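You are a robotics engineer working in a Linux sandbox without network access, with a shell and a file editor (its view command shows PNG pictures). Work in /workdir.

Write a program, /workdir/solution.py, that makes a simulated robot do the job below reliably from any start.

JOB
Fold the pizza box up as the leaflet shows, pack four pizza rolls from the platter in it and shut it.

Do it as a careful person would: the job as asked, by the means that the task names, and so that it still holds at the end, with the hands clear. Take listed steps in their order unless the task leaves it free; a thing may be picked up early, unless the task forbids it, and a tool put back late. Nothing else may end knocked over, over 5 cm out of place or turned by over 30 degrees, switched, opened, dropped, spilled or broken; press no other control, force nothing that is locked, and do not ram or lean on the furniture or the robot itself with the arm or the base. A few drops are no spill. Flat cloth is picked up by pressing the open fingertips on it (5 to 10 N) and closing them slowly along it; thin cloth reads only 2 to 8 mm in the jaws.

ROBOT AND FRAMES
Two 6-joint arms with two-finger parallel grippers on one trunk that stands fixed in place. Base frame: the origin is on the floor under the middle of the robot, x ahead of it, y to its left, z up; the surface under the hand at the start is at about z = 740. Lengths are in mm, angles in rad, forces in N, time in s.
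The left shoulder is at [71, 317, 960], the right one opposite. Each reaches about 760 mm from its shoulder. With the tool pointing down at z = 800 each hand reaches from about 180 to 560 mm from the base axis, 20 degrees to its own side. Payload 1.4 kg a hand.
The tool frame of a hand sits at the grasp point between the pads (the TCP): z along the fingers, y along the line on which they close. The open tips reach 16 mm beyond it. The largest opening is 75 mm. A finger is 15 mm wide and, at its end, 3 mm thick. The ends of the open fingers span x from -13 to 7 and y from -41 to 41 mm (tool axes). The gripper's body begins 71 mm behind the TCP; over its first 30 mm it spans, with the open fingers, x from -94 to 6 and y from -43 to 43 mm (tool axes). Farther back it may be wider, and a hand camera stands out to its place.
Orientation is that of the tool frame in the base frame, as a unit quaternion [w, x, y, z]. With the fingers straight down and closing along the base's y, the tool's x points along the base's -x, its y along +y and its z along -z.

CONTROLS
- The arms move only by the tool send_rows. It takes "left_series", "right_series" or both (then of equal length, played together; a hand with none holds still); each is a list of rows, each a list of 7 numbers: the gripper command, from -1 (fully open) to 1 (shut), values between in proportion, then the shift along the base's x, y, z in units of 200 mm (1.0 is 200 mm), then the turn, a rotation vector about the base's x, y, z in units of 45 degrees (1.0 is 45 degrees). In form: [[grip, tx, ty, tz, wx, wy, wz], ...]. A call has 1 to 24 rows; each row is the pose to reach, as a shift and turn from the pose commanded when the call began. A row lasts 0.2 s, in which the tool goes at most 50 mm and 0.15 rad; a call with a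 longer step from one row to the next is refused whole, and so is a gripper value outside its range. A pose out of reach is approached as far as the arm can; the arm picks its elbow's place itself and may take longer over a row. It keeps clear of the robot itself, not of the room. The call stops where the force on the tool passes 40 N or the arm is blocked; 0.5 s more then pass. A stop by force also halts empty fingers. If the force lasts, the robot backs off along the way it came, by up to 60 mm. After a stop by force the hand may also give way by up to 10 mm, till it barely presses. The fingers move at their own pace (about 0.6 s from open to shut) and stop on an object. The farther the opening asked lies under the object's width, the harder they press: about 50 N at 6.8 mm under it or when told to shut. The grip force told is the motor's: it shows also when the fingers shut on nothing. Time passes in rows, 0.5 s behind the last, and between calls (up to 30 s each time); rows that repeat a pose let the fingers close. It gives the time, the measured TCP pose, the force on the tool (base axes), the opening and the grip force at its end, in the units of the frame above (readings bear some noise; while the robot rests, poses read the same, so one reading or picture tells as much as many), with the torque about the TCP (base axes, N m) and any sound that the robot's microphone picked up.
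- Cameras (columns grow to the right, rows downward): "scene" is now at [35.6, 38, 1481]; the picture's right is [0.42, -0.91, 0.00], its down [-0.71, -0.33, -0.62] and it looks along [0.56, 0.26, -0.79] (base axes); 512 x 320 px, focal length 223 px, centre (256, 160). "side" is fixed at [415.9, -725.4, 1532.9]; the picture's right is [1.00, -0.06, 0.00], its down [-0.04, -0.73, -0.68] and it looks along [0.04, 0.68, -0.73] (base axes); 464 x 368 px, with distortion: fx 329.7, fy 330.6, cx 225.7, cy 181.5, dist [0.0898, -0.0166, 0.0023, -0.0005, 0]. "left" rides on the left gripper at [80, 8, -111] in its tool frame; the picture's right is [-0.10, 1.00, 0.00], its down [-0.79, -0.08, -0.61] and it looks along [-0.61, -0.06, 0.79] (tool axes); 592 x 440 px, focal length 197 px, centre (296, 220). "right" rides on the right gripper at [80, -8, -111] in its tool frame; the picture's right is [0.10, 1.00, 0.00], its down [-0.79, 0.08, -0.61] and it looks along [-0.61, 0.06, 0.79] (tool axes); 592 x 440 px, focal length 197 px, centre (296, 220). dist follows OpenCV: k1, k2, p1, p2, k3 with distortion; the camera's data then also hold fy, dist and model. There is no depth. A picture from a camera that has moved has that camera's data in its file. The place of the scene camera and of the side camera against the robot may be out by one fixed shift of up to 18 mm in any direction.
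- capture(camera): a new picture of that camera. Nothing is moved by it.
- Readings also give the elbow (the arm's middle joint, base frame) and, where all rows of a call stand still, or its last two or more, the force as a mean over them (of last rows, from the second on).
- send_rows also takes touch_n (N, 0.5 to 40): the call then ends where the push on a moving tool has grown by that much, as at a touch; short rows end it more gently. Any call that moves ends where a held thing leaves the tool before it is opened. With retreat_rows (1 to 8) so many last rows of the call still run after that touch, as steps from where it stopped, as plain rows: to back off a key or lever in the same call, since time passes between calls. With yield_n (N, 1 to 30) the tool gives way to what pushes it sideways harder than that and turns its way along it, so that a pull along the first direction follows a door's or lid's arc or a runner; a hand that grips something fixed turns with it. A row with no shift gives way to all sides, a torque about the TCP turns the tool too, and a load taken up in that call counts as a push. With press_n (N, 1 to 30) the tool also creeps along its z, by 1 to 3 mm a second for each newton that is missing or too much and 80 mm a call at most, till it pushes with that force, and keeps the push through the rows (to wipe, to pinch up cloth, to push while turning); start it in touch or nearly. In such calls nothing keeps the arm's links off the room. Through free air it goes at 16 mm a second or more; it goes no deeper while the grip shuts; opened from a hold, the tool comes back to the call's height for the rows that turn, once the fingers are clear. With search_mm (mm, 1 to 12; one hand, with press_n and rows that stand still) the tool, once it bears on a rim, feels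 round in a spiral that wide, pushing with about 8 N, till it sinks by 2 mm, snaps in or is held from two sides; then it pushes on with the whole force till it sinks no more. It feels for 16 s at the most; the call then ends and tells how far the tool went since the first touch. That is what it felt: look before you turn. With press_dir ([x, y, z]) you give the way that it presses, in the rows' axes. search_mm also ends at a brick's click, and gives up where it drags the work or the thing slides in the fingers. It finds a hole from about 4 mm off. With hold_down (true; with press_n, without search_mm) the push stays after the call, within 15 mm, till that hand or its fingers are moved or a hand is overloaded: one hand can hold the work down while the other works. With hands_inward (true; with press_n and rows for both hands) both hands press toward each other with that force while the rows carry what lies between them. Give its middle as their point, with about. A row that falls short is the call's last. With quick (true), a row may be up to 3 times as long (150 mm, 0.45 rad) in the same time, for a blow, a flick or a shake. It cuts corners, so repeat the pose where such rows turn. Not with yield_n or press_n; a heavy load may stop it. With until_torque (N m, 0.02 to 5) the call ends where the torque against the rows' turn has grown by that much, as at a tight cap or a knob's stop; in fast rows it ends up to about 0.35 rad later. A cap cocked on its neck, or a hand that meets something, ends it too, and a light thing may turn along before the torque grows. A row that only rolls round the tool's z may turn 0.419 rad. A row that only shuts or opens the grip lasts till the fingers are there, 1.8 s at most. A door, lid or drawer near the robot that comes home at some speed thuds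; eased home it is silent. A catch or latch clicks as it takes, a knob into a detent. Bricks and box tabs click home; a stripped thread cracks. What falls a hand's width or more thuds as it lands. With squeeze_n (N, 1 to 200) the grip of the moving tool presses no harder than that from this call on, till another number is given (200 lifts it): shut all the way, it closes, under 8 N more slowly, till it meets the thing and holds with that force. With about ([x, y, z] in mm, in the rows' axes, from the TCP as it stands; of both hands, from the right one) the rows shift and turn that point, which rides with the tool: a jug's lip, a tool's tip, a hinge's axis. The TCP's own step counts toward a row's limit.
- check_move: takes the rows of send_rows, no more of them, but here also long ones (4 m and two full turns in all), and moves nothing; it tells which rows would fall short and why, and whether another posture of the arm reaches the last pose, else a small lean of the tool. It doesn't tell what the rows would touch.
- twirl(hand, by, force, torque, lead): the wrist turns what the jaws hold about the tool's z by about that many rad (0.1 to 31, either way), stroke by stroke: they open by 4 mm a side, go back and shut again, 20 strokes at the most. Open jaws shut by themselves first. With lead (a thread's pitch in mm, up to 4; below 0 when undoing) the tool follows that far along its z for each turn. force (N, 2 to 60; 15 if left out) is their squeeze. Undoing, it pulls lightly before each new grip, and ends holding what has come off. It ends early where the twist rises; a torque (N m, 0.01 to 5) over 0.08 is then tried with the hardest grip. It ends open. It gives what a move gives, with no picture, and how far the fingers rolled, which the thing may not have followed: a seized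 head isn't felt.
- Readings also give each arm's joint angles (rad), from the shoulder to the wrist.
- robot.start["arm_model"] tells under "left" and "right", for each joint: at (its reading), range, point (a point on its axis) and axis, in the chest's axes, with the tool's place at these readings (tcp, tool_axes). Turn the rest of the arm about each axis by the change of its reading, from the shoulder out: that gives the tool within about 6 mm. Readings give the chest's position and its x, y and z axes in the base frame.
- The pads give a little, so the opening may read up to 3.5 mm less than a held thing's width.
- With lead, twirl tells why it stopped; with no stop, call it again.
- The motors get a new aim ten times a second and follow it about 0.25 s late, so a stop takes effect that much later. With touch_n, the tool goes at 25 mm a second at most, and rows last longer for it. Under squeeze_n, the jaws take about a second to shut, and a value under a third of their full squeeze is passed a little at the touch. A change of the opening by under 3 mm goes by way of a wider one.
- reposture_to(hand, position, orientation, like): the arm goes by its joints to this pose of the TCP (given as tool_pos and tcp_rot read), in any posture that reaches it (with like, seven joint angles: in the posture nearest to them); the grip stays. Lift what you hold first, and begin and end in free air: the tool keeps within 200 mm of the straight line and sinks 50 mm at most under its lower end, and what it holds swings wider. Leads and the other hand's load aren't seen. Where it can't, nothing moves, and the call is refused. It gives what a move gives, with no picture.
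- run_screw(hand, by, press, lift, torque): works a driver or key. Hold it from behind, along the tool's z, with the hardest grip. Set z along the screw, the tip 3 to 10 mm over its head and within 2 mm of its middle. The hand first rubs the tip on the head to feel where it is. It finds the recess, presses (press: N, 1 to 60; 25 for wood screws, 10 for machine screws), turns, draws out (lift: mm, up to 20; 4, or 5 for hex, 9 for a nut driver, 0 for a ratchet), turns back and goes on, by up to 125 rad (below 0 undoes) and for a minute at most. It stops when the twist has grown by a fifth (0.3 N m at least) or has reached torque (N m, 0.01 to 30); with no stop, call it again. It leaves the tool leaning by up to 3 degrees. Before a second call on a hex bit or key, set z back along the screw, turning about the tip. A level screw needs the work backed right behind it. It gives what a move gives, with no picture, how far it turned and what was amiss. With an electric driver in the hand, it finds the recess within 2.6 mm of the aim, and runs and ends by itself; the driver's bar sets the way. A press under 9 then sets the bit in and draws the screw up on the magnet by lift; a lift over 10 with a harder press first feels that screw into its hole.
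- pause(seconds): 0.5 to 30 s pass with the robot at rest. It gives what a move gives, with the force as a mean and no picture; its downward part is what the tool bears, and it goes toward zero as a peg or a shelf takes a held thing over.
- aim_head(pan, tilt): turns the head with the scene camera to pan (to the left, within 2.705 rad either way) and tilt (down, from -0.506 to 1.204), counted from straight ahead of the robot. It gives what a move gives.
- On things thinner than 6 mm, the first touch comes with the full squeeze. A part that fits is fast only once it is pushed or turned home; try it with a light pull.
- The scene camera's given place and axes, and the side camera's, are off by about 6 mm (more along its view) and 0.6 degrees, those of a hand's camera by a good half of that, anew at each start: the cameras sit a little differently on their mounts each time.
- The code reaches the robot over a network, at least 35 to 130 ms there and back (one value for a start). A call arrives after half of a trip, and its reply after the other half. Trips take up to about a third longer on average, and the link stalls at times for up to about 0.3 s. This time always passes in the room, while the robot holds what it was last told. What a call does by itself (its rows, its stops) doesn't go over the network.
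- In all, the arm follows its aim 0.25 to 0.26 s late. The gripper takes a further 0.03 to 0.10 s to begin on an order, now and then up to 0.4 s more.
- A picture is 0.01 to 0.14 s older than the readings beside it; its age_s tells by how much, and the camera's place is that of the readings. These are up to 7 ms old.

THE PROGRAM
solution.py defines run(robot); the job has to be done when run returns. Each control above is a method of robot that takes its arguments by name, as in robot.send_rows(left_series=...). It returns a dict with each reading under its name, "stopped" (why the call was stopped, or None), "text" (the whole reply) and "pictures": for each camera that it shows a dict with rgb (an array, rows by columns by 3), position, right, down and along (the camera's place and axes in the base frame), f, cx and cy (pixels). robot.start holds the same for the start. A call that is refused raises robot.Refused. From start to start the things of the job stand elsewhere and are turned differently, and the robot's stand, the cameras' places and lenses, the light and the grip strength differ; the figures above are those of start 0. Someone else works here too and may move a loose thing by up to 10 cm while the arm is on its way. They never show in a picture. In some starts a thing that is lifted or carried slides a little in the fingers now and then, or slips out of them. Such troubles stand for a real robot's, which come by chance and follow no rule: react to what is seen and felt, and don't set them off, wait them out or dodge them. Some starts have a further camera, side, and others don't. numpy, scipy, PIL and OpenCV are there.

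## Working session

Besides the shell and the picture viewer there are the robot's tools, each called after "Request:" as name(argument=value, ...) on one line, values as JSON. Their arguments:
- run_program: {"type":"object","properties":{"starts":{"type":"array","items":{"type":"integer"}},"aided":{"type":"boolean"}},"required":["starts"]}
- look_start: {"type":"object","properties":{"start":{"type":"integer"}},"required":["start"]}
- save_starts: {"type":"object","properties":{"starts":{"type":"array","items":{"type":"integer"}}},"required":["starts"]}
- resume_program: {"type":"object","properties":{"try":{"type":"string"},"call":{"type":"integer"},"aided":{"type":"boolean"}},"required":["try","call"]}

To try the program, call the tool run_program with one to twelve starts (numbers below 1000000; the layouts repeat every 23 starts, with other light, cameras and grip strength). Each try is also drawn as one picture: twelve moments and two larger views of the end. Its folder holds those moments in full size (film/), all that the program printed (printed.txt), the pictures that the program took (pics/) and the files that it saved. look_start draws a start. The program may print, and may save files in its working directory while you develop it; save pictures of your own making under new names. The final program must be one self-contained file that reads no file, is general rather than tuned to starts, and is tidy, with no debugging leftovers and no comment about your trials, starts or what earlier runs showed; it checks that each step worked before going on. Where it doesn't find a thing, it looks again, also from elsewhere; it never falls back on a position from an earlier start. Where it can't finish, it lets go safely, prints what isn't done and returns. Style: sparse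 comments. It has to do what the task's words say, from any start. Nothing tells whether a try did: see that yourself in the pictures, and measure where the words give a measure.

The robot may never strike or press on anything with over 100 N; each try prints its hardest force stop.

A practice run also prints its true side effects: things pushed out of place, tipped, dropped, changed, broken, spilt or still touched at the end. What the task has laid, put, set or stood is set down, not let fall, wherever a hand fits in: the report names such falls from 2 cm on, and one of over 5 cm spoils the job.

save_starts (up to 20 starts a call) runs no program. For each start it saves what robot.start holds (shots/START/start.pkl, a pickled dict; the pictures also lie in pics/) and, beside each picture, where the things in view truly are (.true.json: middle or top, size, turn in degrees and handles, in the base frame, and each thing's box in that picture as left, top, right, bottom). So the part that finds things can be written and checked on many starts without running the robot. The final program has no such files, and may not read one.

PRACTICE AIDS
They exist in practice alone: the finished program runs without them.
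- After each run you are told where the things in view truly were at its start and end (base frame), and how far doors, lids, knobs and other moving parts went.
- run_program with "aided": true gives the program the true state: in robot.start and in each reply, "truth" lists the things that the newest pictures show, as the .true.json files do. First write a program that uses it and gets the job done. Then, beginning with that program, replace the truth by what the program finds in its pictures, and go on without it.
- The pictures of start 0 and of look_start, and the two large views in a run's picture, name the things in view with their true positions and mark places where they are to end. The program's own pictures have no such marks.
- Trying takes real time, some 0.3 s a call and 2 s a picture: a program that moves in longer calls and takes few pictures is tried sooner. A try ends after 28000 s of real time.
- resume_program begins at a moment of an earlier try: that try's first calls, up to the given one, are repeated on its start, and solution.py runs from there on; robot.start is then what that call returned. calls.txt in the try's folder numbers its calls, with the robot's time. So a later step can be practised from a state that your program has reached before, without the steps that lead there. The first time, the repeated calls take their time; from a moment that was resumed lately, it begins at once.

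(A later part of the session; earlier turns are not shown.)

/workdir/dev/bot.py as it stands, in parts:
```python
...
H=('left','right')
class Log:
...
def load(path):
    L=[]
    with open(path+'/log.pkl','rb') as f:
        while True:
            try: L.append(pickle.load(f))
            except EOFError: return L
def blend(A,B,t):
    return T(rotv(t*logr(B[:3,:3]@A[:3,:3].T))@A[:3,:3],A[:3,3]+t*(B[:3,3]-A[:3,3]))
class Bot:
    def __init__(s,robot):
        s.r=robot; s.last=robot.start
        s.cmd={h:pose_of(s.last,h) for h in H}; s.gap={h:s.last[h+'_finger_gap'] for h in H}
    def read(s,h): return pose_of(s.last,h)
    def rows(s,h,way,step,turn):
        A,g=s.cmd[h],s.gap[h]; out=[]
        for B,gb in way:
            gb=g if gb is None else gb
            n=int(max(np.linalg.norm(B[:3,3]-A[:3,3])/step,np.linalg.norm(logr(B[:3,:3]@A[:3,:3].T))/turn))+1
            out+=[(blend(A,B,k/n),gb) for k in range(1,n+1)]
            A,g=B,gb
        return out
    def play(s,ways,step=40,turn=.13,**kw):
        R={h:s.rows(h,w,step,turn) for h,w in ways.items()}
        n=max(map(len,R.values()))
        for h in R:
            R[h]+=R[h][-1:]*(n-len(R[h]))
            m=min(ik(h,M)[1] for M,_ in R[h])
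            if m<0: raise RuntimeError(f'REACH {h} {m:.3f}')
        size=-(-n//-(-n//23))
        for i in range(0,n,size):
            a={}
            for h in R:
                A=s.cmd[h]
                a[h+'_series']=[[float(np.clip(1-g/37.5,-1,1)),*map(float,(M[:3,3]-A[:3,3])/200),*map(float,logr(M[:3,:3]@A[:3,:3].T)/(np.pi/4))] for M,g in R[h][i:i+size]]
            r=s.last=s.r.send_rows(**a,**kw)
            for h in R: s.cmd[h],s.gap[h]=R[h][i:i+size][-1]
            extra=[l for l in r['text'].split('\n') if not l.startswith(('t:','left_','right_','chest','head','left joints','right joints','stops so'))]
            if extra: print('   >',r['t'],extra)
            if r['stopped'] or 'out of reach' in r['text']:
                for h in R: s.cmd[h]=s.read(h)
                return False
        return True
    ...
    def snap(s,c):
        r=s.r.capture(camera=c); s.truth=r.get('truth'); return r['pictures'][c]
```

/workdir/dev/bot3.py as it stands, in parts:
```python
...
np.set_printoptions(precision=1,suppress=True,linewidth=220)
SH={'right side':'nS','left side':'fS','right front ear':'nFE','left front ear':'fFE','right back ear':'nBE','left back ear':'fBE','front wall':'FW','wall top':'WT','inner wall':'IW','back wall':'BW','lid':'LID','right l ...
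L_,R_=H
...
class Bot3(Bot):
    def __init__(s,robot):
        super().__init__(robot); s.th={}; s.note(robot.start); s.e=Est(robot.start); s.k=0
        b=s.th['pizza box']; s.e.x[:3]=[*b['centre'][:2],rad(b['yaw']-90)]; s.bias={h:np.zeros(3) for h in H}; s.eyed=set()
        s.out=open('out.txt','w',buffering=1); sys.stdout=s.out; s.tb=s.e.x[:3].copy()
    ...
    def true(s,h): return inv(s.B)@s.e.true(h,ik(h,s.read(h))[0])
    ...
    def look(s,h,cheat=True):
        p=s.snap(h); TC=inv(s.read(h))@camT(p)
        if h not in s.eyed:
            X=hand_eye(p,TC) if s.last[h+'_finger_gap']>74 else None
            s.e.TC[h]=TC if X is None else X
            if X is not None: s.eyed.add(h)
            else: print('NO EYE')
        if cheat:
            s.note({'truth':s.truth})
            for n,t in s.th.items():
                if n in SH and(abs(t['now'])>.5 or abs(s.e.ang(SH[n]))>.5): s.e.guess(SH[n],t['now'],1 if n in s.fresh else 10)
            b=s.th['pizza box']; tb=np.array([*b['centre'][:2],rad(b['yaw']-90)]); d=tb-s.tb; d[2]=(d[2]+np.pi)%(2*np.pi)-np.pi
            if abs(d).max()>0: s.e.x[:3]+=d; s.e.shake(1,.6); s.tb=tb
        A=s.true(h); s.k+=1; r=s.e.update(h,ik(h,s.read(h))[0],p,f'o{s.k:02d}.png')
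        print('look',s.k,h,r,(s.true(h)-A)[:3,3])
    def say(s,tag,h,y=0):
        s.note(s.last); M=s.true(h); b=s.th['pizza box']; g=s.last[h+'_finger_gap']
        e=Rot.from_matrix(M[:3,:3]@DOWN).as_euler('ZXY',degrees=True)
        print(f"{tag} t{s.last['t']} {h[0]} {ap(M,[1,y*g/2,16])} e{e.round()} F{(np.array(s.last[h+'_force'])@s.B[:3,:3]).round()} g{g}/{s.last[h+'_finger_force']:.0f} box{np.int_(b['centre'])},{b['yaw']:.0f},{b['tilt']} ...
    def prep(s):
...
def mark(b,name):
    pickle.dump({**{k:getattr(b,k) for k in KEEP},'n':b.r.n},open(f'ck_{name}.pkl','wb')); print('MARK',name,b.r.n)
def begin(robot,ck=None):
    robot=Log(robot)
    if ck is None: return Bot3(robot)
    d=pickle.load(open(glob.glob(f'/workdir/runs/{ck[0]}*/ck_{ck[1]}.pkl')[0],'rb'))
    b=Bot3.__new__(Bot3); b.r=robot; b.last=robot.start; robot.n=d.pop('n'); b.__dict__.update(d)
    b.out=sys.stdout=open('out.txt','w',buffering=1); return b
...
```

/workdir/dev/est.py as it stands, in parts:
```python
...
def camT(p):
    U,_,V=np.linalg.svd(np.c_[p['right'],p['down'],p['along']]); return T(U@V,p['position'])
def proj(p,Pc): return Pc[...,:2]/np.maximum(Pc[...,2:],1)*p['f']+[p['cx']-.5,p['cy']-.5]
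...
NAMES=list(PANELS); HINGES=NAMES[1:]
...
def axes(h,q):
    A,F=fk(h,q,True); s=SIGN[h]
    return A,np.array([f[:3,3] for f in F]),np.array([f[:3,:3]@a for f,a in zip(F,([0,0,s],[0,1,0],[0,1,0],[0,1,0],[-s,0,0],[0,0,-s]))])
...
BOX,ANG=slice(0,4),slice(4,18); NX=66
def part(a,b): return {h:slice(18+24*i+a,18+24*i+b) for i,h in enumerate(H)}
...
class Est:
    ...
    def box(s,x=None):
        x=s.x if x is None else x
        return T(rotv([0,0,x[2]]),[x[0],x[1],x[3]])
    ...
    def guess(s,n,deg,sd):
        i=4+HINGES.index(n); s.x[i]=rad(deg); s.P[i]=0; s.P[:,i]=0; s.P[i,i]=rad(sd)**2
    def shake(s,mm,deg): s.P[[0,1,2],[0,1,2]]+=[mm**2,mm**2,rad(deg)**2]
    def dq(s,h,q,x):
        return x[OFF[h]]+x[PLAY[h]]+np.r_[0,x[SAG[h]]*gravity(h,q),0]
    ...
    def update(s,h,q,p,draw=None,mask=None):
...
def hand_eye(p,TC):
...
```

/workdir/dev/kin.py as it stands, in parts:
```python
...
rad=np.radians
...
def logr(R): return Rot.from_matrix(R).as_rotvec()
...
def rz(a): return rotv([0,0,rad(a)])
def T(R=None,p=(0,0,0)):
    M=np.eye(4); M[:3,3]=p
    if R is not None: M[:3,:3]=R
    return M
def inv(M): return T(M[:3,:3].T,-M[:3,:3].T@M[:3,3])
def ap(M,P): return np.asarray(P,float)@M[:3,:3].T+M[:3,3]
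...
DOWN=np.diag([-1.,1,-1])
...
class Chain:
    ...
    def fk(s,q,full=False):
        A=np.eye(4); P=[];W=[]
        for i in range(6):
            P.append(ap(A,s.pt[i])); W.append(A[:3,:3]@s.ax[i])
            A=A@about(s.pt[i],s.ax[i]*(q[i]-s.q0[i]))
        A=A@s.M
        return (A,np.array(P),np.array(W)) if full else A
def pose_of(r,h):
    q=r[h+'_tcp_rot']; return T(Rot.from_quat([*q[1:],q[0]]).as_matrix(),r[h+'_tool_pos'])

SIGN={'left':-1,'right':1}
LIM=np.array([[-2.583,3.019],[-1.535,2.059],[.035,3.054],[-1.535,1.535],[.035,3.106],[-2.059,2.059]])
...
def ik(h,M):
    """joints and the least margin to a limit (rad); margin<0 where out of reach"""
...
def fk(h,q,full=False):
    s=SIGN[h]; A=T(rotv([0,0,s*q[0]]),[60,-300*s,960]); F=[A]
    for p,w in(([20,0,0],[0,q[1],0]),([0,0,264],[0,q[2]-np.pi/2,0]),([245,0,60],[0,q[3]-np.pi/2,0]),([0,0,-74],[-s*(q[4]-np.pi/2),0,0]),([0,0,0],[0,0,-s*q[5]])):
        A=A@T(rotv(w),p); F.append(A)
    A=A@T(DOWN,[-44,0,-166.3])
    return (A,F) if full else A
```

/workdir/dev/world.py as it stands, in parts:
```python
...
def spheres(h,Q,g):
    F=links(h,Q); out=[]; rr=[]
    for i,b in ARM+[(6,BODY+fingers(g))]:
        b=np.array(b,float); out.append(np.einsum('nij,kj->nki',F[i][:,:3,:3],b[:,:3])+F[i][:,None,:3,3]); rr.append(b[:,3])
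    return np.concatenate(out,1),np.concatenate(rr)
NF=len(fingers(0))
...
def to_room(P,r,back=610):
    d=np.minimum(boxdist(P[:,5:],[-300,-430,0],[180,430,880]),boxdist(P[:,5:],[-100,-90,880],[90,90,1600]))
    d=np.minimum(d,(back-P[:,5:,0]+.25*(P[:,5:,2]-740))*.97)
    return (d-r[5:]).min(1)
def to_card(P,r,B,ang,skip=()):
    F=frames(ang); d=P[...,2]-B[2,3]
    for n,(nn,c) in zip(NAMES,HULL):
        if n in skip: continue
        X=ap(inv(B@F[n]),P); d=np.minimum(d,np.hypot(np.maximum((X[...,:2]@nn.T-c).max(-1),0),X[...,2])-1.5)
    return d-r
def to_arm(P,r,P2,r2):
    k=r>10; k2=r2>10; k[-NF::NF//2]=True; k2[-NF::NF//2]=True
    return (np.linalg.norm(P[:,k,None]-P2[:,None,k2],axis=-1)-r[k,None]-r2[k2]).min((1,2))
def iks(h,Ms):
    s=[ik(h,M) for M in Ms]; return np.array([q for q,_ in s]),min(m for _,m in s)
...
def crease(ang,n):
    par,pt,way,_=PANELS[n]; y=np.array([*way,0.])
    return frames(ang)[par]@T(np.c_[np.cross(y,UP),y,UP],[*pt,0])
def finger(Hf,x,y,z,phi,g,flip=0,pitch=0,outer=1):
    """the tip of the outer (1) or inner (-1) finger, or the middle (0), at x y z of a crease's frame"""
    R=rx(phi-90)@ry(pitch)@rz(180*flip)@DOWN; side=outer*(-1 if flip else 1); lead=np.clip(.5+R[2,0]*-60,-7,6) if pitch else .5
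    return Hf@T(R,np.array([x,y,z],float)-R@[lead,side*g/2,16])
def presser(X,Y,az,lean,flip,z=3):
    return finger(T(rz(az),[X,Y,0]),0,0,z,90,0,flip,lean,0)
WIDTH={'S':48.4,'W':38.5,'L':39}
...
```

```bash
cd /workdir; cat > dev/core.py <<'E'
import copy,sys,glob,pickle,itertools
from bot import Log,load,blend
from world import *
np.set_printoptions(precision=1,suppress=True,linewidth=220,legacy='1.25')
L_,R_=H
def other(h): return H[h=='left']
def up(M,dz): return T(None,[0,0,dz])@M
HOME={h:T(DOWN,[215,-610*SIGN[h],950]) for h in H}
STIFF=np.array([80,80,80,10,10,10])
class Stuck(Exception): pass
class Core:
    def __init__(s,robot):
        s.r=robot; s.last=robot.start; s.e=Est(robot.start); s.cmd={h:s.read(h) for h in H}; s.gap={h:75. for h in H}
        s.bias={h:np.zeros(3) for h in H}; s.eyed=set(); s.rng=np.random.default_rng(0); s.back=610; s.k=0; s.th={}; s.note(robot.start)
    def read(s,h): return pose_of(s.last,h)
    def q(s,h): return ik(h,s.read(h))[0]
    @property
    def B(s): return s.e.box()
    @property
    def ang(s): return s.e.x[ANG]
    def at(s,h): return inv(s.B)@s.e.true(h,s.q(h))
    def jaws(s,h): return s.last[h+'_finger_gap']
    def aim(s,h,M,F=None,y=0):
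        A=s.e.aim(h,T(None,s.bias[h])@s.B@M)
        if F is None: return A
        q=ik(h,A)[0]; _,pt,ax=axes(h,q)
        return fk(h,q+np.cross(ax,(ap(A,[1,y,16])-pt)/1000)@(s.B[:3,:3]@F)/STIFF)
    def play(s,h,way,step=40,turn=.13,**kw):
        A,g=s.cmd[h],s.gap[h]; rows=[]
        for B,gb in way:
            g=g if gb is None else gb
            n=int(max(np.linalg.norm(B[:3,3]-A[:3,3])/step,np.linalg.norm(logr(B[:3,:3]@A[:3,:3].T))/turn))+1
            rows+=[(blend(A,B,k/n),g) for k in range(1,n+1)]; A=B
        m=iks(h,[M for M,_ in rows])[1]
        if m<-.03: print('REACH',h,round(m,2))
        if m<-.25: raise Stuck('a pose is out of reach')
        size=-(-len(rows)//-(-len(rows)//24))
        for i in range(0,len(rows),size):
            A=s.cmd[h]; part=rows[i:i+size]
            a=[[float(np.clip(1-g/37.5,-1,1)),*map(float,(M[:3,3]-A[:3,3])/200),*map(float,logr(M[:3,:3]@A[:3,:3].T)/(np.pi/4))] for M,g in part]
            r=s.last=s.r.send_rows(**{h+'_series':a},**kw); s.note(r); s.cmd[h],s.gap[h]=part[-1]
            extra=[l[:150] for l in r['text'].split('\n') if not l.startswith(('t:','left_','right_','chest','head','left joints','right joints','stops so'))]
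            if extra: print('   >',r['t'],extra)
            if r['stopped']: s.cmd[h]=s.read(h); return False
        return True
    def move(s,h,way,**kw): return s.play(h,[(s.aim(h,w[0],*w[2:]),w[1]) for w in way],**kw)
    def to(s,h,M,g=None,F=None,y=0,**kw): return s.move(h,[(M,g,F,y)],**kw)
    def wait(s,h,rows): return s.play(h,[(s.cmd[h],None)]*rows)
    def exact(s,h,M,g=None,tol=1.):
        for k in range(4):
            s.to(h,M,g); err=s.B[:3,:3]@(M-s.at(h))[:3,3]
            if np.linalg.norm(err)<tol or k==3: break
            s.bias[h]+=np.clip(err*.8,-8,8)
    def room(s,h,Q,g,skip=(),B=None,ang=None,fine=True):
        """least clearance of each posture from the room, the card and the other arm"""
        P,r=spheres(h,Q,g); o=other(h); d=to_card(P,r,s.B if B is None else B,s.ang if ang is None else ang,skip)
        return np.min([to_room(P,r,s.back),d[:,:None if fine else -NF].min(1),to_arm(P,r,*spheres(o,s.q(o),s.jaws(o)))-15],0)
    def travel(s,h,M,g=None):
        s.bias[h]=np.zeros(3); g=s.gap[h] if g is None else g; A,B=s.read(h),s.aim(h,M); q0,q1=ik(h,A)[0],ik(h,B)[0]
        real=lambda Q:Q+s.e.dq(h,q1,s.e.x)
        def judge(via):
            pts=[q0,*via,q1]; Q=np.vstack([np.linspace(a,b,int(abs(b-a).max()/.07)+2)[1:] for a,b in zip(pts,pts[1:])])
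            d=s.room(h,real(Q),g); far=[abs(Q-q).max(1)*120 for q in(q0,q1)]
            need=np.minimum(22,np.minimum(ends[0]-3+far[0]*.5,ends[1]-3+far[1]*.5))
            return (d-need).min(),Q
        ends=s.room(h,real(np.array([q0,q1])),g); best=judge([])
        for k in range(150):
            if best[0]>=0: break
            dz=[30,60,100,150][k%4]; via=[]
            for X,q in((A,q0),(B,q1)):
                v,m=ik(h,up(X,dz)); via.append(v if m>0 else q-[0,dz/400,0,0,0,0])
            if k>3: via=[via[0],(via[0]+via[1])/2+s.rng.normal(0,.35,6)*[1,1,1,1.5,1.5,1],via[1]][k%3==0:3-(k%5==0)]
            best=max(best,judge(np.clip(via,LIM[:,0]+.05,LIM[:,1]-.05)),key=lambda t:t[0])
        if best[0]<0: print('TIGHT',h,best[0].round(),ends.round())
        Q=best[1]
        return s.play(h,[(fk(h,q),g) for q in Q[(len(Q)-1)%2::2]],step=48,turn=.145)
    def home(s,h): s.travel(h,inv(s.B)@HOME[h],75)
    def choose(s,hands,options,make,g=30,skip=(),cost=lambda o:0):
        """the arm and option whose poses keep best within reach and clear"""
        out=[]
        for h,o in itertools.product(hands,options):
            Q,m=iks(h,[s.aim(h,M) for M in make(*o)])
            c=s.room(h,Q+s.e.dq(h,Q[0],s.e.x),g,skip,fine=False).min() if m>0 else 0
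            out.append((min(m/.25,c/15,1)-cost(o)-.02*abs(Q[0]-s.q(h)).max(),h,o,round(m,2),round(c)))
        t=max(out,key=lambda t:t[0]); print('  choose',round(t[0],2),*t[1:]); return t[1],t[2]
    def look(s,h,tries=({},)):
        r=s.r.capture(camera=h); s.note(r); p=r['pictures'][h]; TC=inv(s.read(h))@camT(p); q=s.q(h)
        if h not in s.eyed:
            X=hand_eye(p,TC) if s.jaws(h)>74 else None; s.e.TC[h]=TC if X is None else X
            if X is not None: s.eyed.add(h)
            else: print('NO EYE')
        mask=np.zeros(p['rgb'].shape[:2],np.uint8); o=other(h); P,rr=spheres(o,s.q(o),s.jaws(o)); Pc=ap(inv(camT(p)),P[0])
        for u,z,a in zip(proj(p,Pc),Pc,rr):
            if z[2]>a+20: cv2.circle(mask,tuple(int(v) for v in u),int((a+12)*p['f']*np.linalg.norm(z)/z[2]**2),1,-1)
        s.k+=1; A=s.e.true(h,q); x0=s.e.x[:3].copy(); res=[]
        for t in tries:
            e=copy.deepcopy(s.e)
            for n,v in t.items(): e.guess(n,*v)
            n,share,chi=e.update(h,q,p,mask=mask); res.append((n*(1.5-.5/max(share,.1))-.3*chi,n,share,chi,e))
        best=max(res,key=lambda t:t[0]); s.e=best[-1]; copy.deepcopy(s.e).update(h,q,p,f'o{s.k:02d}.png',mask)
        bad=' '.join(f"{SH[n]}:{s.e.ang(SH[n]):.0f}/{t['now']:.0f}" for n,t in s.fresh.items() if n in SH and(abs(t['now']-s.e.ang(SH[n]))>2.5 or any(SH[n] in x for x in tries)))
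        print(f'  look {s.k} {h[0]}',[round(t[0]) for t in res],best[1:4],'hand',(s.e.true(h,q)-A)[:3,3],'box',(s.e.x[:3]-x0)*[1,1,57.3],bad)
        return best[2]
    def note(s,r):
        if r.get('truth'): s.fresh={t['name'].replace('pizza box ',''):t for t in r['truth']}; s.th.update(s.fresh)
    def say(s,tag,h,Hf=None,y=0):
        t=s.th['pizza box']; M=s.at(h) if Hf is None else inv(Hf)@s.at(h); R=(s.B if Hf is None else s.B@Hf)[:3,:3]
        print(f"{tag} t{s.last['t']} {h[0]}{ap(M,[.5,y*s.jaws(h)/2,16])} ph{np.degrees(np.arctan2(-M[2,2],-M[1,2])):.0f} g{s.jaws(h)}/{s.last[h+'_finger_force']:.0f} F{(np.array(s.last[h+'_force'])@R).round()} box{np.int_(t['centre'])},{t['yaw']%360-180:.0f},{t['tilt']}",' '.join(f"{SH[n]}={t['now']:.0f}" for n,t in s.fresh.items() if n in SH and abs(t['now'])>1.5 and(s.show is None or SH[n] in s.show)))
    show=None
SH={'right side':'nS','left side':'fS','right front ear':'nFE','left front ear':'fFE','right back ear':'nBE','left back ear':'fBE','front wall':'FW','wall top':'WT','inner wall':'IW','back wall':'BW','lid':'LID','right lid wing':'nW','left lid wing':'fW','lid flap':'FL'}
def mark(b,name):
    pickle.dump({**{k:v for k,v in b.__dict__.items() if k not in('r','last')},'n':b.r.n},open(f'ck_{name}.pkl','wb')); print('MARK',name,b.r.n)
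def begin(cls,robot,ck=None):
    robot=Log(robot); sys.stdout=open('out.txt','w',buffering=1)
    if ck is None: return cls(robot)
    d=pickle.load(open(glob.glob(f'/workdir/runs/{ck[0]}*/ck_{ck[1]}.pkl')[0],'rb'))
    b=cls.__new__(cls); b.r=robot; b.last=robot.start; robot.n=d.pop('n'); b.__dict__.update(d); return b
E
cat > dev/job.py <<'E'
from core import *
def side(flip): return -1 if flip else 1
def pol(r,a): return r*np.array([np.cos(rad(a)),np.sin(rad(a))])
SPAN={'S':(0,-45,45),'W':(-10,20,-40),'L':(0,-35,35)}
class Job(Core):
    def cheat_start(s):
        b=s.th['pizza box']; s.e.x[:3]=[*b['centre'][:2],rad(b['yaw']-90)]
        s.survey(R_)
    def survey(s,h):
        spots=[(-60,0,110,0),(-130,50,70,20),(-30,30,70,20)] if h==R_ else[(110,30,90,25)]
        for k,(X,Y,z,lean) in enumerate(spots):
            make=lambda az,fl:[presser(X,Y,az,lean,fl,z)]
            _,o=s.choose([h],itertools.product(range(60*k,360,180) if h==R_ else range(0,360,30),(0,1)),make,75); s.travel(h,make(*o)[0],75); s.look(h)
    def drag(s,h,goal,spot=(0,0)):
        for _ in range(3):
            D=inv(s.B)@goal; w=logr(D[:3,:3])
            if np.linalg.norm(D[:3,3])<10 and abs(w[2])<.06: return
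            way=[blend(np.eye(4),D,t) for t in np.linspace(0,1,int(max(np.linalg.norm(D[:3,3])/15,abs(w[2])/.08))+2)]
            make=lambda az,lean,fl:[X@presser(*spot,az,lean,fl) for X in(way[0],way[len(way)//2],way[-1])]
            _,o=s.choose([h],itertools.product(range(0,360,30),(0,15,30),(0,1)),make,75,NAMES,lambda o:o[1]/100); M=make(*o)[0]
            s.travel(h,up(M,45),75); s.look(h); s.exact(h,up(M,4),tol=2); F=np.array([0,0,-7.]); s.to(h,M,None,F); A=s.at(h)
            s.move(h,[(X@M,None,F) for X in way[1:]]); s.say('dragged',h); C=s.at(h)@inv(A); N=s.B@C
            s.to(h,up(C@M,45)); s.e.x[:3]=[*N[:2,3],np.arctan2(N[1,0],N[0,0])]; s.e.shake(5,4); s.look(h)
    def pinch(s,n,hands=(R_,)):
        w=WIDTH[n[-1]]; Hf=lambda:crease(s.ang,n); d=15; a0=s.e.ang(n)
        pose=lambda x,fl,phi,g:finger(Hf(),x,-d,1.5,phi,g,fl,0,-1)
        h,o=s.choose(hands,itertools.product(SPAN[n[-1]],(0,1)),lambda *o:[up(pose(*o,88,72),45),pose(*o,88,72),pose(*o,115,55)],70,(),lambda o:abs(o[0])/300)
        g0=min(w+d+9,75); s.travel(h,up(pose(*o,87.5,g0),45),g0); s.look(h); a0=s.e.ang(n); y=-side(o[1]); Fo=Hf()[:3,:3]@[0,-3,-21.]
        s.exact(h,up(pose(*o,87.5,g0),3.5),g0); s.to(h,pose(*o,87.5,g0),g0,Fo,y*g0/2); s.say('press',h,Hf(),-y)
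        g=w*np.cos(rad(a0))+d
        s.move(h,[(pose(*o,87.5,g),g-6,Fo,y*g/2)]*3,squeeze_n=14); s.say('shut',h,Hf(),-y)
        top=np.interp(a0,[2,5],[13,27])
        s.move(h,[(pose(*o,90+t,g-t*t/90),g-20,Fo,y*g/2) for t in np.linspace(0,top,8)]); s.say('roll',h,Hf(),-y); s.wait(h,10); s.say('held',h,Hf(),-y)
        s.to(h,pose(*o,90+top,g),g0,None,squeeze_n=200); s.to(h,up(pose(*o,90,g0),45),g0); s.e.shake(2,1)
        s.look(h,[{n:(a,3)} for a in(a0+1,a0+8,a0+15)])
E
cat > dev/exp.py <<'E'
from job import *
def run(robot):
    b=begin(Job,robot); b.cheat_start()
    b.drag(R_,T(rz(90-8),[395,-215,b.B[2,3]])); mark(b,'placed')
    for n in('fS','nS'):
        for k in range(2): b.pinch(n); mark(b,f'{n}{k}')
E
cat > o <<'E'
#!/bin/bash
d=$(ls -d /workdir/runs/* | tail -1); [ -n "$1" ] && [ "$1" != - ] && d=$(ls -d /workdir/runs/$1* | tail -1)
cut -c1-210 $d/out.txt | tail -n ${2:-200}; tail -5 $d/printed.txt | cut -c1-200
E
chmod +x o; mv o dev/o
```

```text
(no output)
```

Request:
run_program(starts=[12], aided=true)

```text
start 12: the program ran to its end; ended at 83 s after 72 calls; force stops 0; side effects: none; picture: runs/029_start12/film.png
truly, at the start (base frame, mm): pizza box middle [390.0, -195.0, 741.0], turned -178.0 degrees; pizza roll middle [379.0, 193.0, 754.0], turned -41.0 degrees; pizza box inside top [390.0, -197.0, 743.0], turned -178.0 degrees; pizza roll middle [506.0, 207.0, 754.0], turned -161.0 degrees; pizza roll middle [441.0, 264.0, 754.0], turned 119.0 degrees; pizza roll middle [444.0, 136.0, 754.0], turned 39.0 degrees; pizza box right front ear middle [270.0, -76.0, 741.0], turned to -0.0 degrees (shut 90.0, open 0.0); pizza box wall top middle [385.0, -47.0, 741.0], turned to -0.0 degrees (shut 90.0, open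 0.0); pizza box front wall middle [386.0, -74.0, 741.0], turned to -0.0 degrees (shut 90.0, open 0.0); pizza box inner wall middle [384.0, -20.0, 741.0], turned to 0.0 degrees (shut 90.0, open 0.0); pizza box right side middle [274.0, -199.0, 741.0], turned to 0.0 degrees (shut 90.0, open 0.0); platter middle [443.0, 200.0, 745.0], turned -41.0 degrees; pizza box left front ear middle [501.0, -69.0, 741.0], turned to -0.0 degrees (shut 90.0, open 0.0); pizza box right back ear middle [278.0, -319.0, 741.0], turned to 0.0 degrees (shut 90.0, open 0.0); pizza box left side middle [505.0, -192.0, 741.0], turned to 0.0 degrees (shut 90.0, open 0.0); pizza box back wall middle [394.0, -316.0, 741.0], turned to -0.0 degrees (shut 90.0, open 0.0)
truly, at the end (base frame, mm): pizza box middle [397.0, -205.0, 741.0], turned -179.0 degrees; pizza roll middle [379.0, 193.0, 754.0], turned -41.0 degrees; pizza box inside top [397.0, -207.0, 743.0], turned -179.0 degrees; pizza roll middle [506.0, 207.0, 754.0], turned -161.0 degrees; pizza roll middle [441.0, 264.0, 754.0], turned 119.0 degrees; pizza roll middle [444.0, 136.0, 754.0], turned 39.0 degrees; pizza box right side middle [282.0, -208.0, 747.0], turned to 12.6 degrees (shut 90.0, open 0.0); pizza box right front ear middle [280.0, -85.0, 747.0], turned to 0.0 degrees (shut 90.0, open 0.0); pizza box right back ear middle [284.0, -328.0, 747.0], turned to 0.1 degrees (shut 90.0, open 0.0); pizza box front wall middle [395.0, -85.0, 742.0], turned to 0.0 degrees (shut 90.0, open 0.0); pizza box back wall middle [399.0, -326.0, 742.0], turned to 0.1 degrees (shut 90.0, open 0.0); pizza box wall top middle [394.0, -57.0, 742.0], turned to -0.0 degrees (shut 90.0, open 0.0); pizza box inner wall middle [394.0, -30.0,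 742.0], turned to -0.0 degrees (shut 90.0, open 0.0); pizza box left side middle [513.0, -203.0, 742.0], turned to 0.1 degrees (shut 90.0, open 0.0); pizza box right lid wing middle [296.0, -447.0, 742.0], turned to 0.0 degrees (shut 90.0, open 0.0); pizza box left front ear middle [510.0, -81.0, 742.0], turned to 0.0 degrees (shut 90.0, open 0.0)
truly, parts that move: pizza box right front ear turns from 90 (shut) to 0 (open) degrees: -0 at the start, -0 to -0 on the way, 0 at the end; pizza box wall top turns from 90 (shut) to 0 (open) degrees: -0 at the start, -0 to -0 on the way, -0 at the end; pizza box front wall turns from 90 (shut) to 0 (open) degrees: -0 at the start, -0 to -0 on the way, 0 at the end; pizza box inner wall turns from 90 (shut) to 0 (open) degrees: 0 at the start, 0 to 0 on the way, -0 at the end; pizza box right side turns from 90 (shut) to 0 (open) degrees: 0 at the start, 0 to 32.3 on the way, 12.6 at the end; pizza box left front ear turns from 90 (shut) to 0 (open) degrees: -0 at the start, -0 to -0 on the way, 0 at the end; pizza box right back ear turns from 90 (shut) to 0 (open) degrees: 0 at the start, 0 to 0.1 on the way, 0.1 at the end; pizza box left side turns from 90 (shut) to 0 (open) degrees: 0 at the start, 0 to 0.2 on the way, 0.1 at the end
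```

```bash
/workdir/dev/o
```

```text
  choose 0.98 right (0, 1) 0.52 155
NO EYE
  look 1 r [199] (202, 0.98, 3.4) hand [-0.9  2.7 -7.4] box [-0.2  0.6 -1.4] 
  choose 0.98 right (60, 1) 0.7 46
NO EYE
  look 2 r [225] (237, 0.91, 2.4) hand [0.5 1.2 0.1] box [-0.8 -1.1  0.7] 
  choose 0.99 right (120, 1) 0.79 62
  look 3 r [42] (135, 0.43, 12.5) hand [-3.4  3.3  2.4] box [ 2.2  0.5 -1.7] 
  choose 0.99 right (150, 0, 1) 0.86 81
  look 4 r [237] (254, 0.94, 28.9) hand [ 0.3 -5.1  6.7] box [-2.7 -0.8  0.8] 
dragged t16.3 r[-6.6 -7.3  4.5] ph89 g74.8/0 F[3. 2. 8.] box[ 392 -201  741],2,0 
  look 5 r [240] (250, 0.93, 3.3) hand [ 0.1 -0.  -0.1] box [-4.6  1.3  5.7] 
  choose 1.0 right (150, 0, 1) 0.9 77
  look 6 r [245] (254, 0.94, 1.4) hand [-0.3  0.5 -0.2] box [-0.3 -0.2  0.1] 
dragged t22.2 r[-0.9 -6.2  4.3] ph89 g74.7/0 F[4. 1. 7.] box[ 394 -204  741],1,0 
  look 7 r [239] (250, 0.93, 4.0) hand [-0.   0.1  0.1] box [-4.2 -1.3  6.8] 
  choose 1.0 right (150, 0, 1) 0.89 79
  look 8 r [254] (260, 0.96, 1.4) hand [-0.1  0.   0.2] box [-0.2 -0.2  0.1] 
dragged t28.1 r[ 1.5 -3.2  4.4] ph89 g74.7/0 F[2. 7. 9.] box[ 395 -205  741],1,0 
  look 9 r [239] (249, 0.93, 3.2) hand [-0.1 -0.1 -0.1] box [-3.3 -1.9  6.3] 
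MARK placed 28
  choose 0.99 right (0, 1) 0.45 41
  look 10 r [235] (238, 0.99, 4.8) hand [ 0.2 -1.9 -2.9] box [0.6 0.8 0.4] 
press t33.6 r[-1.  54.5 -3.4] ph87 g71.8/0 F[ 1. -6. 20.] box[ 395 -205  741],1,0 
shut t34.8 r[-1.5 46.7 -2.9] ph87 g63.1/12 F[ 0.  0. 21.] box[ 395 -205  741],1,0 
roll t37.0 r[ 0.2 26.7  6.7] ph101 g46.6/0 F[ 1.  2. 19.] box[ 396 -205  741],1,0 
held t39.6 r[ 0.4 24.   6.3] ph100 g43.2/0 F[-1.  1. 20.] box[ 396 -205  741],1,0 
  look 11 r [239, 229, 207] (239, 1.0, 1.5) hand [0.  0.  0.7] box [ 0.4  1.7 -0. ] fS:-1/0
MARK fS0 38
  choose 1.0 right (0, 1) 0.44 40
  look 12 r [235] (238, 0.98, 1.0) hand [ 0.5  0.7 -0.3] box [0.4 0.3 0. ] 
press t47.6 r[-1.7 55.1 -2.8] ph88 g72.1/0 F[ 1. -1. 22.] box[ 396 -205  741],1,0 
shut t48.8 r[-1.7 47.1 -2.5] ph88 g63.9/14 F[-1.  2. 22.] box[ 396 -205  741],1,0 
roll t51.3 r[ 1.8 24.4  6.6] ph101 g43.0/0 F[-0.  1. 22.] box[ 397 -205  741],1,0 
held t53.9 r[ 1.2 23.8  6.2] ph101 g43.0/0 F[-0.  2. 21.] box[ 397 -205  741],1,0 
  look 13 r [236, 229, 199] (236, 1.0, 0.9) hand [-0.3 -0.1  0.4] box [ 1.1  0.5 -0.1] fS:-1/0
MARK fS1 50
  choose 0.98 right (0, 0) 0.57 39
  look 14 r [176] (192, 0.88, 11.1) hand [0.3 2.6 1.4] box [ 2.  -2.6  1. ] 
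press t62.3 r[ 3.  59.7 -2.7] ph88 g71.7/0 F[ 0.  3. 22.] box[ 397 -205  741],1,0 
shut t63.5 r[ 2.9 48.8 -2.8] ph88 g60.0/14 F[-2.  7. 22.] box[ 397 -205  741],1,0 
roll t65.8 r[ 3.3 45.4 14.4] ph103 g58.9/9 F[ 0.  6. 20.] box[ 397 -205  741],1,0 nS=20
held t68.4 r[ 3.4 45.3 14.4] ph103 g58.9/9 F[ 1.  7. 21.] box[ 397 -205  741],1,0 nS=20
  look 15 r [197, 206, 177] (211, 0.96, 3.4) hand [0.5 0.  0.6] box [ 0.5 -1.6  0.2] nS:4/5
MARK nS0 61
  choose 1.0 right (0, 0) 0.56 43
  look 16 r [197] (206, 0.92, 1.1) hand [-0.1 -0.4  0.4] box [-0. -0.  0.] 
press t75.0 r[ 2.8 60.5 -2.2] ph88 g71.7/0 F[-0.  3. 23.] box[ 397 -205  741],1,0 nS=5
shut t76.2 r[ 2.1 48.7 -2.1] ph88 g59.7/2 F[ 1.  4. 22.] box[ 397 -205  741],1,0 nS=5
roll t78.5 r[ 2.2 42.1 21. ] ph109 g57.4/11 F[ 1.  8. 23.] box[ 397 -205  741],1,0 nS=32
held t81.1 r[ 2.5 42.  20.9] ph109 g57.3/10 F[ 1.  6. 22.] box[ 397 -205  741],1,0 nS=32
  look 17 r [193, 205, 192] (210, 0.96, 0.8) hand [ 0.1 -0.3  0.2] box [-0.2 -1.2  0.1] nS:12/13
MARK nS1 72
```

```bash
cd /workdir; python3 - <<'E'
s=open('dev/job.py').read()
s=s.replace("s.to(h,pose(*o,87.5,g0),g0,Fo,y*g0/2)","s.to(h,pose(*o,84,g0),g0,Fo,y*g0/2)").replace("[(pose(*o,87.5,g),g-6,Fo,y*g/2)]*3","[(pose(*o,85,g),g-6,Fo,y*g/2)]*3")
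s+='''    def crimp(s,n,top=130,hands=(R_,),leans=(45,55,65,75,84)):
        w=WIDTH[n[-1]]; Hf=lambda:crease(s.ang,n)
        def depth(a0,phi): return min((w*np.sin(rad(a0))-.5)/np.sin(rad(phi)),w*.62)
        def pose(x,fl,p,a,phi,l,g): return finger(Hf(),x,*(pol(w,a)-pol(l,phi)+pol(1.5,phi-90)),phi,g,fl,p)
        def make(x,fl,p,phi):
            a0=s.e.ang(n); phi=max(phi,a0); l=depth(a0,phi); return [up(pose(x,fl,p,a0,phi,l,20),45)]+[pose(x,fl,p,a,max(a,phi),l,20) for a in(a0,90,top)]
        h,o=s.choose(hands,itertools.product(SPAN[n[-1]],(0,1),(0,),leans),make,20,(n,),lambda o:abs(o[0])/300+(max(o[3],s.e.ang(n))-45)/150)
        s.travel(h,make(*o)[0],30); s.look(h); a0=s.e.ang(n); phi=max(o[3],a0); l=depth(a0,phi); P=lambda a,ph,g:pose(*o[:3],a,ph,l,g)
        g=min(l*np.tan(rad(phi-a0))+3,w*.8); out=T(None,Hf()[:3,:3]@[0,*pol(3,phi-90)]); print('l',l,'g',g)
        s.exact(h,out@P(a0,phi,g+7),g+7); s.say('pre',h,Hf(),-(-side(o[1])))
        y=side(o[1])
        s.move(h,[(P(a0,phi,g),0)]*2); s.say('shut',h,Hf(),y)
        last=a0
        for a in(a0+(phi-a0)*.5,phi,100,top):
            s.move(h,[(P(t,max(t,phi),3),0) for t in np.linspace(last,a,4)[1:]]); last=a; s.say(f'a{a:.0f}',h,Hf(),y)
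        s.wait(h,15); s.say('held',h,Hf(),y); rest=top*.55
        s.move(h,[(P(t,max(t,phi),3),0) for t in np.linspace(top,rest,6)[1:]]); s.to(h,P(rest,max(rest,phi),3),25); s.say('open',h,Hf(),y)
        s.to(h,up(P(rest,max(rest,phi),3),45)); s.e.shake(8,3); s.look(h,[{n:(a,5)} for a in(a0+8,45,rest)])
'''
open('dev/job.py','w').write(s)
E
cat > dev/exp.py <<'E'
from job import *
def run(robot):
    b=begin(Job,robot,('029','nS1'))
    for k in range(2): b.pinch('fS'); mark(b,f'fS{k}')
    b.crimp('nS'); mark(b,'nS'); b.crimp('fS')
E
```

```text
(no output)
```

Request:
resume_program(try="029_start12", call=72, aided=true)

```text
start 12: the program ran to its end; ended at 161 s after 53 calls; force stops 0; side effects: none; picture: runs/030_start12/film.png
truly, at the start (base frame, mm): pizza box middle [390.0, -195.0, 741.0], turned -178.0 degrees; pizza roll middle [379.0, 193.0, 754.0], turned -41.0 degrees; pizza box inside top [390.0, -197.0, 743.0], turned -178.0 degrees; pizza roll middle [506.0, 207.0, 754.0], turned -161.0 degrees; pizza roll middle [441.0, 264.0, 754.0], turned 119.0 degrees; pizza roll middle [444.0, 136.0, 754.0], turned 39.0 degrees; pizza box right front ear middle [270.0, -76.0, 741.0], turned to -0.0 degrees (shut 90.0, open 0.0); pizza box wall top middle [385.0, -47.0, 741.0], turned to -0.0 degrees (shut 90.0, open 0.0); pizza box front wall middle [386.0, -74.0, 741.0], turned to -0.0 degrees (shut 90.0, open 0.0); pizza box inner wall middle [384.0, -20.0, 741.0], turned to 0.0 degrees (shut 90.0, open 0.0); pizza box right side middle [274.0, -199.0, 741.0], turned to 0.0 degrees (shut 90.0, open 0.0); platter middle [443.0, 200.0, 745.0], turned -41.0 degrees; pizza box left front ear middle [501.0, -69.0,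 741.0], turned to -0.0 degrees (shut 90.0, open 0.0); pizza box right back ear middle [278.0, -319.0, 741.0], turned to 0.0 degrees (shut 90.0, open 0.0); pizza box left side middle [505.0, -192.0, 741.0], turned to 0.0 degrees (shut 90.0, open 0.0); pizza box back wall middle [394.0, -316.0, 741.0], turned to -0.0 degrees (shut 90.0, open 0.0)
truly, at the end (base frame, mm): pizza box middle [401.0, -205.0, 742.0], turned -179.0 degrees; pizza roll middle [379.0, 193.0, 754.0], turned -41.0 degrees; pizza box inside top [401.0, -206.0, 743.0], turned -179.0 degrees; pizza roll middle [506.0, 207.0, 754.0], turned -161.0 degrees; pizza roll middle [441.0, 264.0, 754.0], turned 119.0 degrees; pizza roll middle [444.0, 136.0, 754.0], turned 39.0 degrees; pizza box left side middle [517.0, -203.0, 742.0], turned to -0.1 degrees (shut 90.0, open 0.0); pizza box left back ear middle [519.0, -323.0, 742.0], turned to 0.1 degrees (shut 90.0, open 0.0); pizza box left front ear middle [515.0, -80.0, 742.0], turned to 0.4 degrees (shut 90.0, open 0.0); pizza box front wall middle [400.0, -84.0, 742.0], turned to 0.4 degrees (shut 90.0, open 0.0); pizza box back wall middle [403.0, -325.0, 742.0], turned to -0.0 degrees (shut 90.0, open 0.0); pizza box wall top middle [399.0, -56.0, 742.0], turned to -0.0 degrees (shut 90.0, open 0.0); pizza box right side middle [302.0, -206.0, 764.0], turned to 71.4 degrees (shut 90.0, open 0.0); pizza box inner wall middle [399.0, -29.0, 742.0], turned to -0.0 degrees (shut 90.0, open 0.0); pizza box right back ear middle [304.0, -326.0, 764.0], turned to 0.1 degrees (shut 90.0, open 0.0); pizza box right front ear middle [301.0, -84.0, 764.0], turned to 0.0 degrees (shut 90.0, open 0.0)
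truly, parts that move: pizza box right front ear turns from 90 (shut) to 0 (open) degrees: -0 at the start, -0 to -0 on the way, 0 at the end; pizza box wall top turns from 90 (shut) to 0 (open) degrees: -0 at the start, -0 to -0 on the way, -0 at the end; pizza box front wall turns from 90 (shut) to 0 (open) degrees: -0 at the start, -0 to 0.5 on the way, 0.4 at the end; pizza box inner wall turns from 90 (shut) to 0 (open) degrees: 0 at the start, 0 to 0 on the way, -0 at the end; pizza box right side turns from 90 (shut) to 0 (open) degrees: 0 at the start, 0 to 126.6 on the way, 71.4 at the end; pizza box left front ear turns from 90 (shut) to 0 (open) degrees: -0 at the start, -0 to 0.4 on the way, 0.4 at the end; pizza box right back ear turns from 90 (shut) to 0 (open) degrees: 0 at the start, 0 to 0.1 on the way, 0.1 at the end; pizza box left side turns from 90 (shut) to 0 (open) degrees: 0 at the start, -0.1 to 0.9 on the way, -0.1 at the end
```

```bash
/workdir/dev/o
```

```text
  choose 0.98 right (0, 1) 0.43 37
  look 18 r [231] (235, 0.98, 5.2) hand [ 2.5 -2.4 -0.9] box [0.4 1.7 0.3] 
press t89.2 r[ 0.3 56.1 -2.4] ph84 g71.7/0 F[ 1. -8. 22.] box[ 397 -205  741],1,0 nS=13
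shut t90.4 r[ 0.3 53.3 -2.4] ph87 g58.2/0 F[-1.  5. 20.] box[ 398 -205  741],1,0 nS=13
roll t92.6 r[ 0.3 32.6  7.7] ph103 g43.0/0 F[ 0.  2. 20.] box[ 399 -206  741],1,0 nS=13
held t95.2 r[ 0.3 32.5  7.7] ph103 g43.0/0 F[ 1.  3. 19.] box[ 399 -206  741],1,0 nS=13
  look 19 r [228, 228, 203] (230, 0.99, 3.2) hand [-0.   0.3  0.8] box [0.7 0.4 0. ] fS:3/0
MARK fS0 83
  choose 1.0 right (0, 1) 0.41 35
  look 20 r [231] (233, 0.98, 0.3) hand [-0.   0.3 -0.4] box [0.  0.1 0. ] 
press t103.2 r[-0.  56.1 -2. ] ph85 g71.5/0 F[-1.  0. 22.] box[ 397 -206  742],1,0 nS=13
shut t104.4 r[-0.9 53.3 -2.4] ph87 g58.5/1 F[ 0. -3. 22.] box[ 398 -206  741],1,0 nS=13
roll t106.9 r[ 1.2 33.1  8.1] ph103 g44.1/0 F[-2.  2. 23.] box[ 398 -206  741],1,0 nS=13
held t109.5 r[-0.4 32.   8.2] ph103 g42.9/0 F[ 0.  2. 20.] box[ 398 -206  741],1,0 nS=13
  look 21 r [228, 224, 204] (231, 0.98, 0.5) hand [-0.  0.  0.] box [ 0.4 -0.1  0. ] fS:1/0
MARK fS1 95
  choose 0.21 right (0, 1, 0, 75) 0.12 14
  look 22 r [254] (270, 0.93, 20.7) hand [-0.3  2.4  2. ] box [ 2.4 -1.9  0.6] 
l 10.102525048039146 g 22.62658785459013
pre t120.2 r[-0.4 49.6 -0.8] ph75 g30.4/0 F[ 1. -1.  2.] box[ 398 -207  741],1,0 nS=13
shut t121.6 r[ 5.4 16.6 13.2] ph70 g8.7/52 F[-1.  3.  8.] box[ 420 -200  741],1,0 nS=28
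a44 t122.8 r[ 5.4 12.5 32.2] ph70 g2.9/52 F[ 0.  0. -1.] box[ 407 -200  741],1,0 nS=61
a75 t124.1 r[ 3.1  6.1 39.1] ph74 g2.2/52 F[1. 1. 1.] box[ 406 -201  744],2,1 nS=69
a100 t125.9 r[ 1.9 -9.  38.9] ph99 g2.1/52 F[0. 2. 1.] box[ 407 -202  742],2,0 nS=96
a130 t127.7 r[  1.3 -27.3  33.5] ph129 g1.9/52 F[1. 5. 2.] box[ 406 -205  742],1,0 nS=126
held t131.3 r[  1.3 -27.4  33.4] ph129 g1.9/52 F[1. 2. 3.] box[ 406 -205  741],1,0 nS=127
open t135.0 r[ 1.4 24.6 32.2] ph75 g24.9/0 F[-1. -1. -1.] box[ 401 -205  742],1,0 nS=72
  look 23 r [168, 169, 222] (235, 0.9, 0.7) hand [-0.2 -1.1 -0.4] box [ 0.   0.2 -0.1] nS:73/72
MARK nS 109
  choose -0.25 right (0, 1, 0, 84) 0.05 1
  look 24 r [132] (149, 0.82, 3.4) hand [-0.4 -3.2 -2.1] box [0.6 0.7 0. ] 
l -0.512082707234494 g -1.8811416148008258
pre t146.1 r[-0.5 53.2  1.7] ph84 g5.8/0 F[ 1. -7.  3.] box[ 401 -205  742],1,0 nS=71
shut t147.3 r[-0.1 50.4  2.5] ph84 g0.0/40 F[-0. -2.  2.] box[ 401 -205  742],1,0 nS=71
a42 t148.5 r[ 1.2 36.5 26.5] ph84 g0.0/40 F[-1.  5. -1.] box[ 401 -205  742],1,0 nS=71
a84 t149.8 r[ 0.4  5.1 41.6] ph84 g0.0/40 F[-2.  8. -1.] box[ 401 -205  742],1,0 nS=71
a100 t151.0 r[-0.3 -7.9 41.5] ph100 g0.0/40 F[-1.  5. -0.] box[ 401 -205  742],1,0 nS=71
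a130 t152.8 r[ -0.6 -30.6  33. ] ph130 g0.0/40 F[0. 0. 0.] box[ 401 -205  742],1,0 nS=71
held t156.4 r[ -0.5 -30.8  32.7] ph130 g0.0/40 F[-0. -0. -0.] box[ 401 -205  742],1,0 nS=71
open t159.8 r[-1.2 29.2 41.7] ph84 g25.1/0 F[ 1. -3.  0.] box[ 401 -205  742],1,0 nS=71
  look 25 r [123, 103, 36] (169, 0.65, 0.6) hand [0.8 0.6 0.7] box [2.  1.2 0.1] fS:6/-0
```

```bash
cd /workdir; cat > dev/exp.py <<'E'
from job import *
def run(robot):
    s=begin(Job,robot,('029','nS1')); h=R_; s.show=['fS']
    n='fS'; w=48.4; d=15; o=(0,1); Hf=lambda:crease(s.ang,n); y=-side(o[1])
    pose=lambda x,fl,phi,g:finger(Hf(),x,-d,1.5,phi,g,fl,0,-1)
    def say(tag):
        M=inv(Hf())@s.at(h); g=s.jaws(h); a,b=ap(M,[[.5,y*g/2,16],[.5,-y*g/2,16]])
        print(f"{tag} in{a[1:]} out{b[1:]} ph{np.degrees(np.arctan2(-M[2,2],-M[1,2])):.1f} g{g}/{s.last[h+'_finger_force']:.0f} F{(np.array(s.last[h+'_force'])@(s.B@Hf())[:3,:3]).round()}",s.th['left side']['now'],s.th['pizza box']['centre'])
    g0=70; Fo=Hf()[:3,:3]@[0,-3,-21.]
    s.travel(h,up(pose(*o,87.5,g0),45),g0); s.look(h)
    s.exact(h,up(pose(*o,91,g0),3.5),g0); say('pre')
    for phi in(91,89.5,88,86.5,85,83.5,85,86.5,88,89.5,91):
        s.to(h,pose(*o,phi,g0),g0,Fo,y*g0/2); say(f'p{phi}')
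    for phi in(88,86.5):
        s.to(h,up(pose(*o,phi,g0),10),g0,squeeze_n=200); s.exact(h,up(pose(*o,phi,g0),3.5),g0); say('pre')
        s.to(h,pose(*o,phi,g0),g0,Fo,y*g0/2); say(f'press{phi}'); g=w+d
        s.move(h,[(pose(*o,phi,g),g-8,Fo,y*g/2)]*3,squeeze_n=14); say('shut'); s.r.capture(camera=h)
        for t in(89,91,93,96,99):
            s.move(h,[(pose(*o,t,g),g-20,Fo,y*g/2)]); say(f'r{t}')
        s.to(h,pose(*o,99,g),g0,None,squeeze_n=200); s.to(h,up(pose(*o,90,g0),45),g0); s.e.shake(2,1); s.look(h,[{n:(a,3)} for a in(0,6)])
E
```

```text
(no output)
```

Request:
resume_program(try="029_start12", call=72, aided=true)

```text
start 12: the program ran to its end; ended at 123 s after 44 calls; force stops 0; side effects: none; picture: runs/031_start12/film.png
truly, at the start (base frame, mm): pizza box middle [390.0, -195.0, 741.0], turned -178.0 degrees; pizza roll middle [379.0, 193.0, 754.0], turned -41.0 degrees; pizza box inside top [390.0, -197.0, 743.0], turned -178.0 degrees; pizza roll middle [506.0, 207.0, 754.0], turned -161.0 degrees; pizza roll middle [441.0, 264.0, 754.0], turned 119.0 degrees; pizza roll middle [444.0, 136.0, 754.0], turned 39.0 degrees; pizza box right front ear middle [270.0, -76.0, 741.0], turned to -0.0 degrees (shut 90.0, open 0.0); pizza box wall top middle [385.0, -47.0, 741.0], turned to -0.0 degrees (shut 90.0, open 0.0); pizza box front wall middle [386.0, -74.0, 741.0], turned to -0.0 degrees (shut 90.0, open 0.0); pizza box inner wall middle [384.0, -20.0, 741.0], turned to 0.0 degrees (shut 90.0, open 0.0); pizza box right side middle [274.0, -199.0, 741.0], turned to 0.0 degrees (shut 90.0, open 0.0); platter middle [443.0, 200.0, 745.0], turned -41.0 degrees; pizza box left front ear middle [501.0, -69.0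, 741.0], turned to -0.0 degrees (shut 90.0, open 0.0); pizza box right back ear middle [278.0, -319.0, 741.0], turned to 0.0 degrees (shut 90.0, open 0.0); pizza box left side middle [505.0, -192.0, 741.0], turned to 0.0 degrees (shut 90.0, open 0.0); pizza box back wall middle [394.0, -316.0, 741.0], turned to -0.0 degrees (shut 90.0, open 0.0)
truly, at the end (base frame, mm): pizza box middle [398.0, -206.0, 741.0], turned -179.0 degrees; pizza roll middle [379.0, 193.0, 754.0], turned -41.0 degrees; pizza box inside top [399.0, -207.0, 743.0], turned -179.0 degrees; pizza roll middle [506.0, 207.0, 754.0], turned -161.0 degrees; pizza roll middle [441.0, 264.0, 754.0], turned 119.0 degrees; pizza roll middle [444.0, 136.0, 754.0], turned 39.0 degrees; pizza box left side middle [514.0, -203.0, 742.0], turned to 0.4 degrees (shut 90.0, open 0.0); pizza box left back ear middle [516.0, -324.0, 742.0], turned to 0.1 degrees (shut 90.0, open 0.0); pizza box left front ear middle [512.0, -81.0, 742.0], turned to 0.1 degrees (shut 90.0, open 0.0); pizza box front wall middle [396.0, -85.0, 742.0], turned to 0.1 degrees (shut 90.0, open 0.0); pizza box back wall middle [401.0, -326.0, 742.0], turned to 0.0 degrees (shut 90.0, open 0.0); pizza box wall top middle [396.0, -57.0, 742.0], turned to -0.0 degrees (shut 90.0, open 0.0); pizza box inner wall middle [395.0, -30.0, 742.0], turned to -0.0 degrees (shut 90.0, open 0.0); pizza box right side middle [283.0, -208.0, 747.0], turned to 12.6 degrees (shut 90.0, open 0.0); pizza box left lid wing middle [509.0, -443.0, 742.0], turned to 0.0 degrees (shut 90.0, open 0.0); pizza box right back ear middle [286.0, -328.0, 747.0], turned to 0.1 degrees (shut 90.0, open 0.0)
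truly, parts that move: pizza box right front ear turns from 90 (shut) to 0 (open) degrees: -0 at the start, -0 to -0 on the way, 0 at the end; pizza box wall top turns from 90 (shut) to 0 (open) degrees: -0 at the start, -0 to -0 on the way, -0 at the end; pizza box front wall turns from 90 (shut) to 0 (open) degrees: -0 at the start, -0 to 0.1 on the way, 0.1 at the end; pizza box inner wall turns from 90 (shut) to 0 (open) degrees: 0 at the start, 0 to 0 on the way, -0 at the end; pizza box right side turns from 90 (shut) to 0 (open) degrees: 0 at the start, 0 to 12.6 on the way, 12.6 at the end; pizza box left front ear turns from 90 (shut) to 0 (open) degrees: -0 at the start, -0 to 0.1 on the way, 0.1 at the end; pizza box right back ear turns from 90 (shut) to 0 (open) degrees: 0 at the start, 0 to 0.1 on the way, 0.1 at the end; pizza box left side turns from 90 (shut) to 0 (open) degrees: 0 at the start, 0 to 14.6 on the way, 0.4 at the end
```

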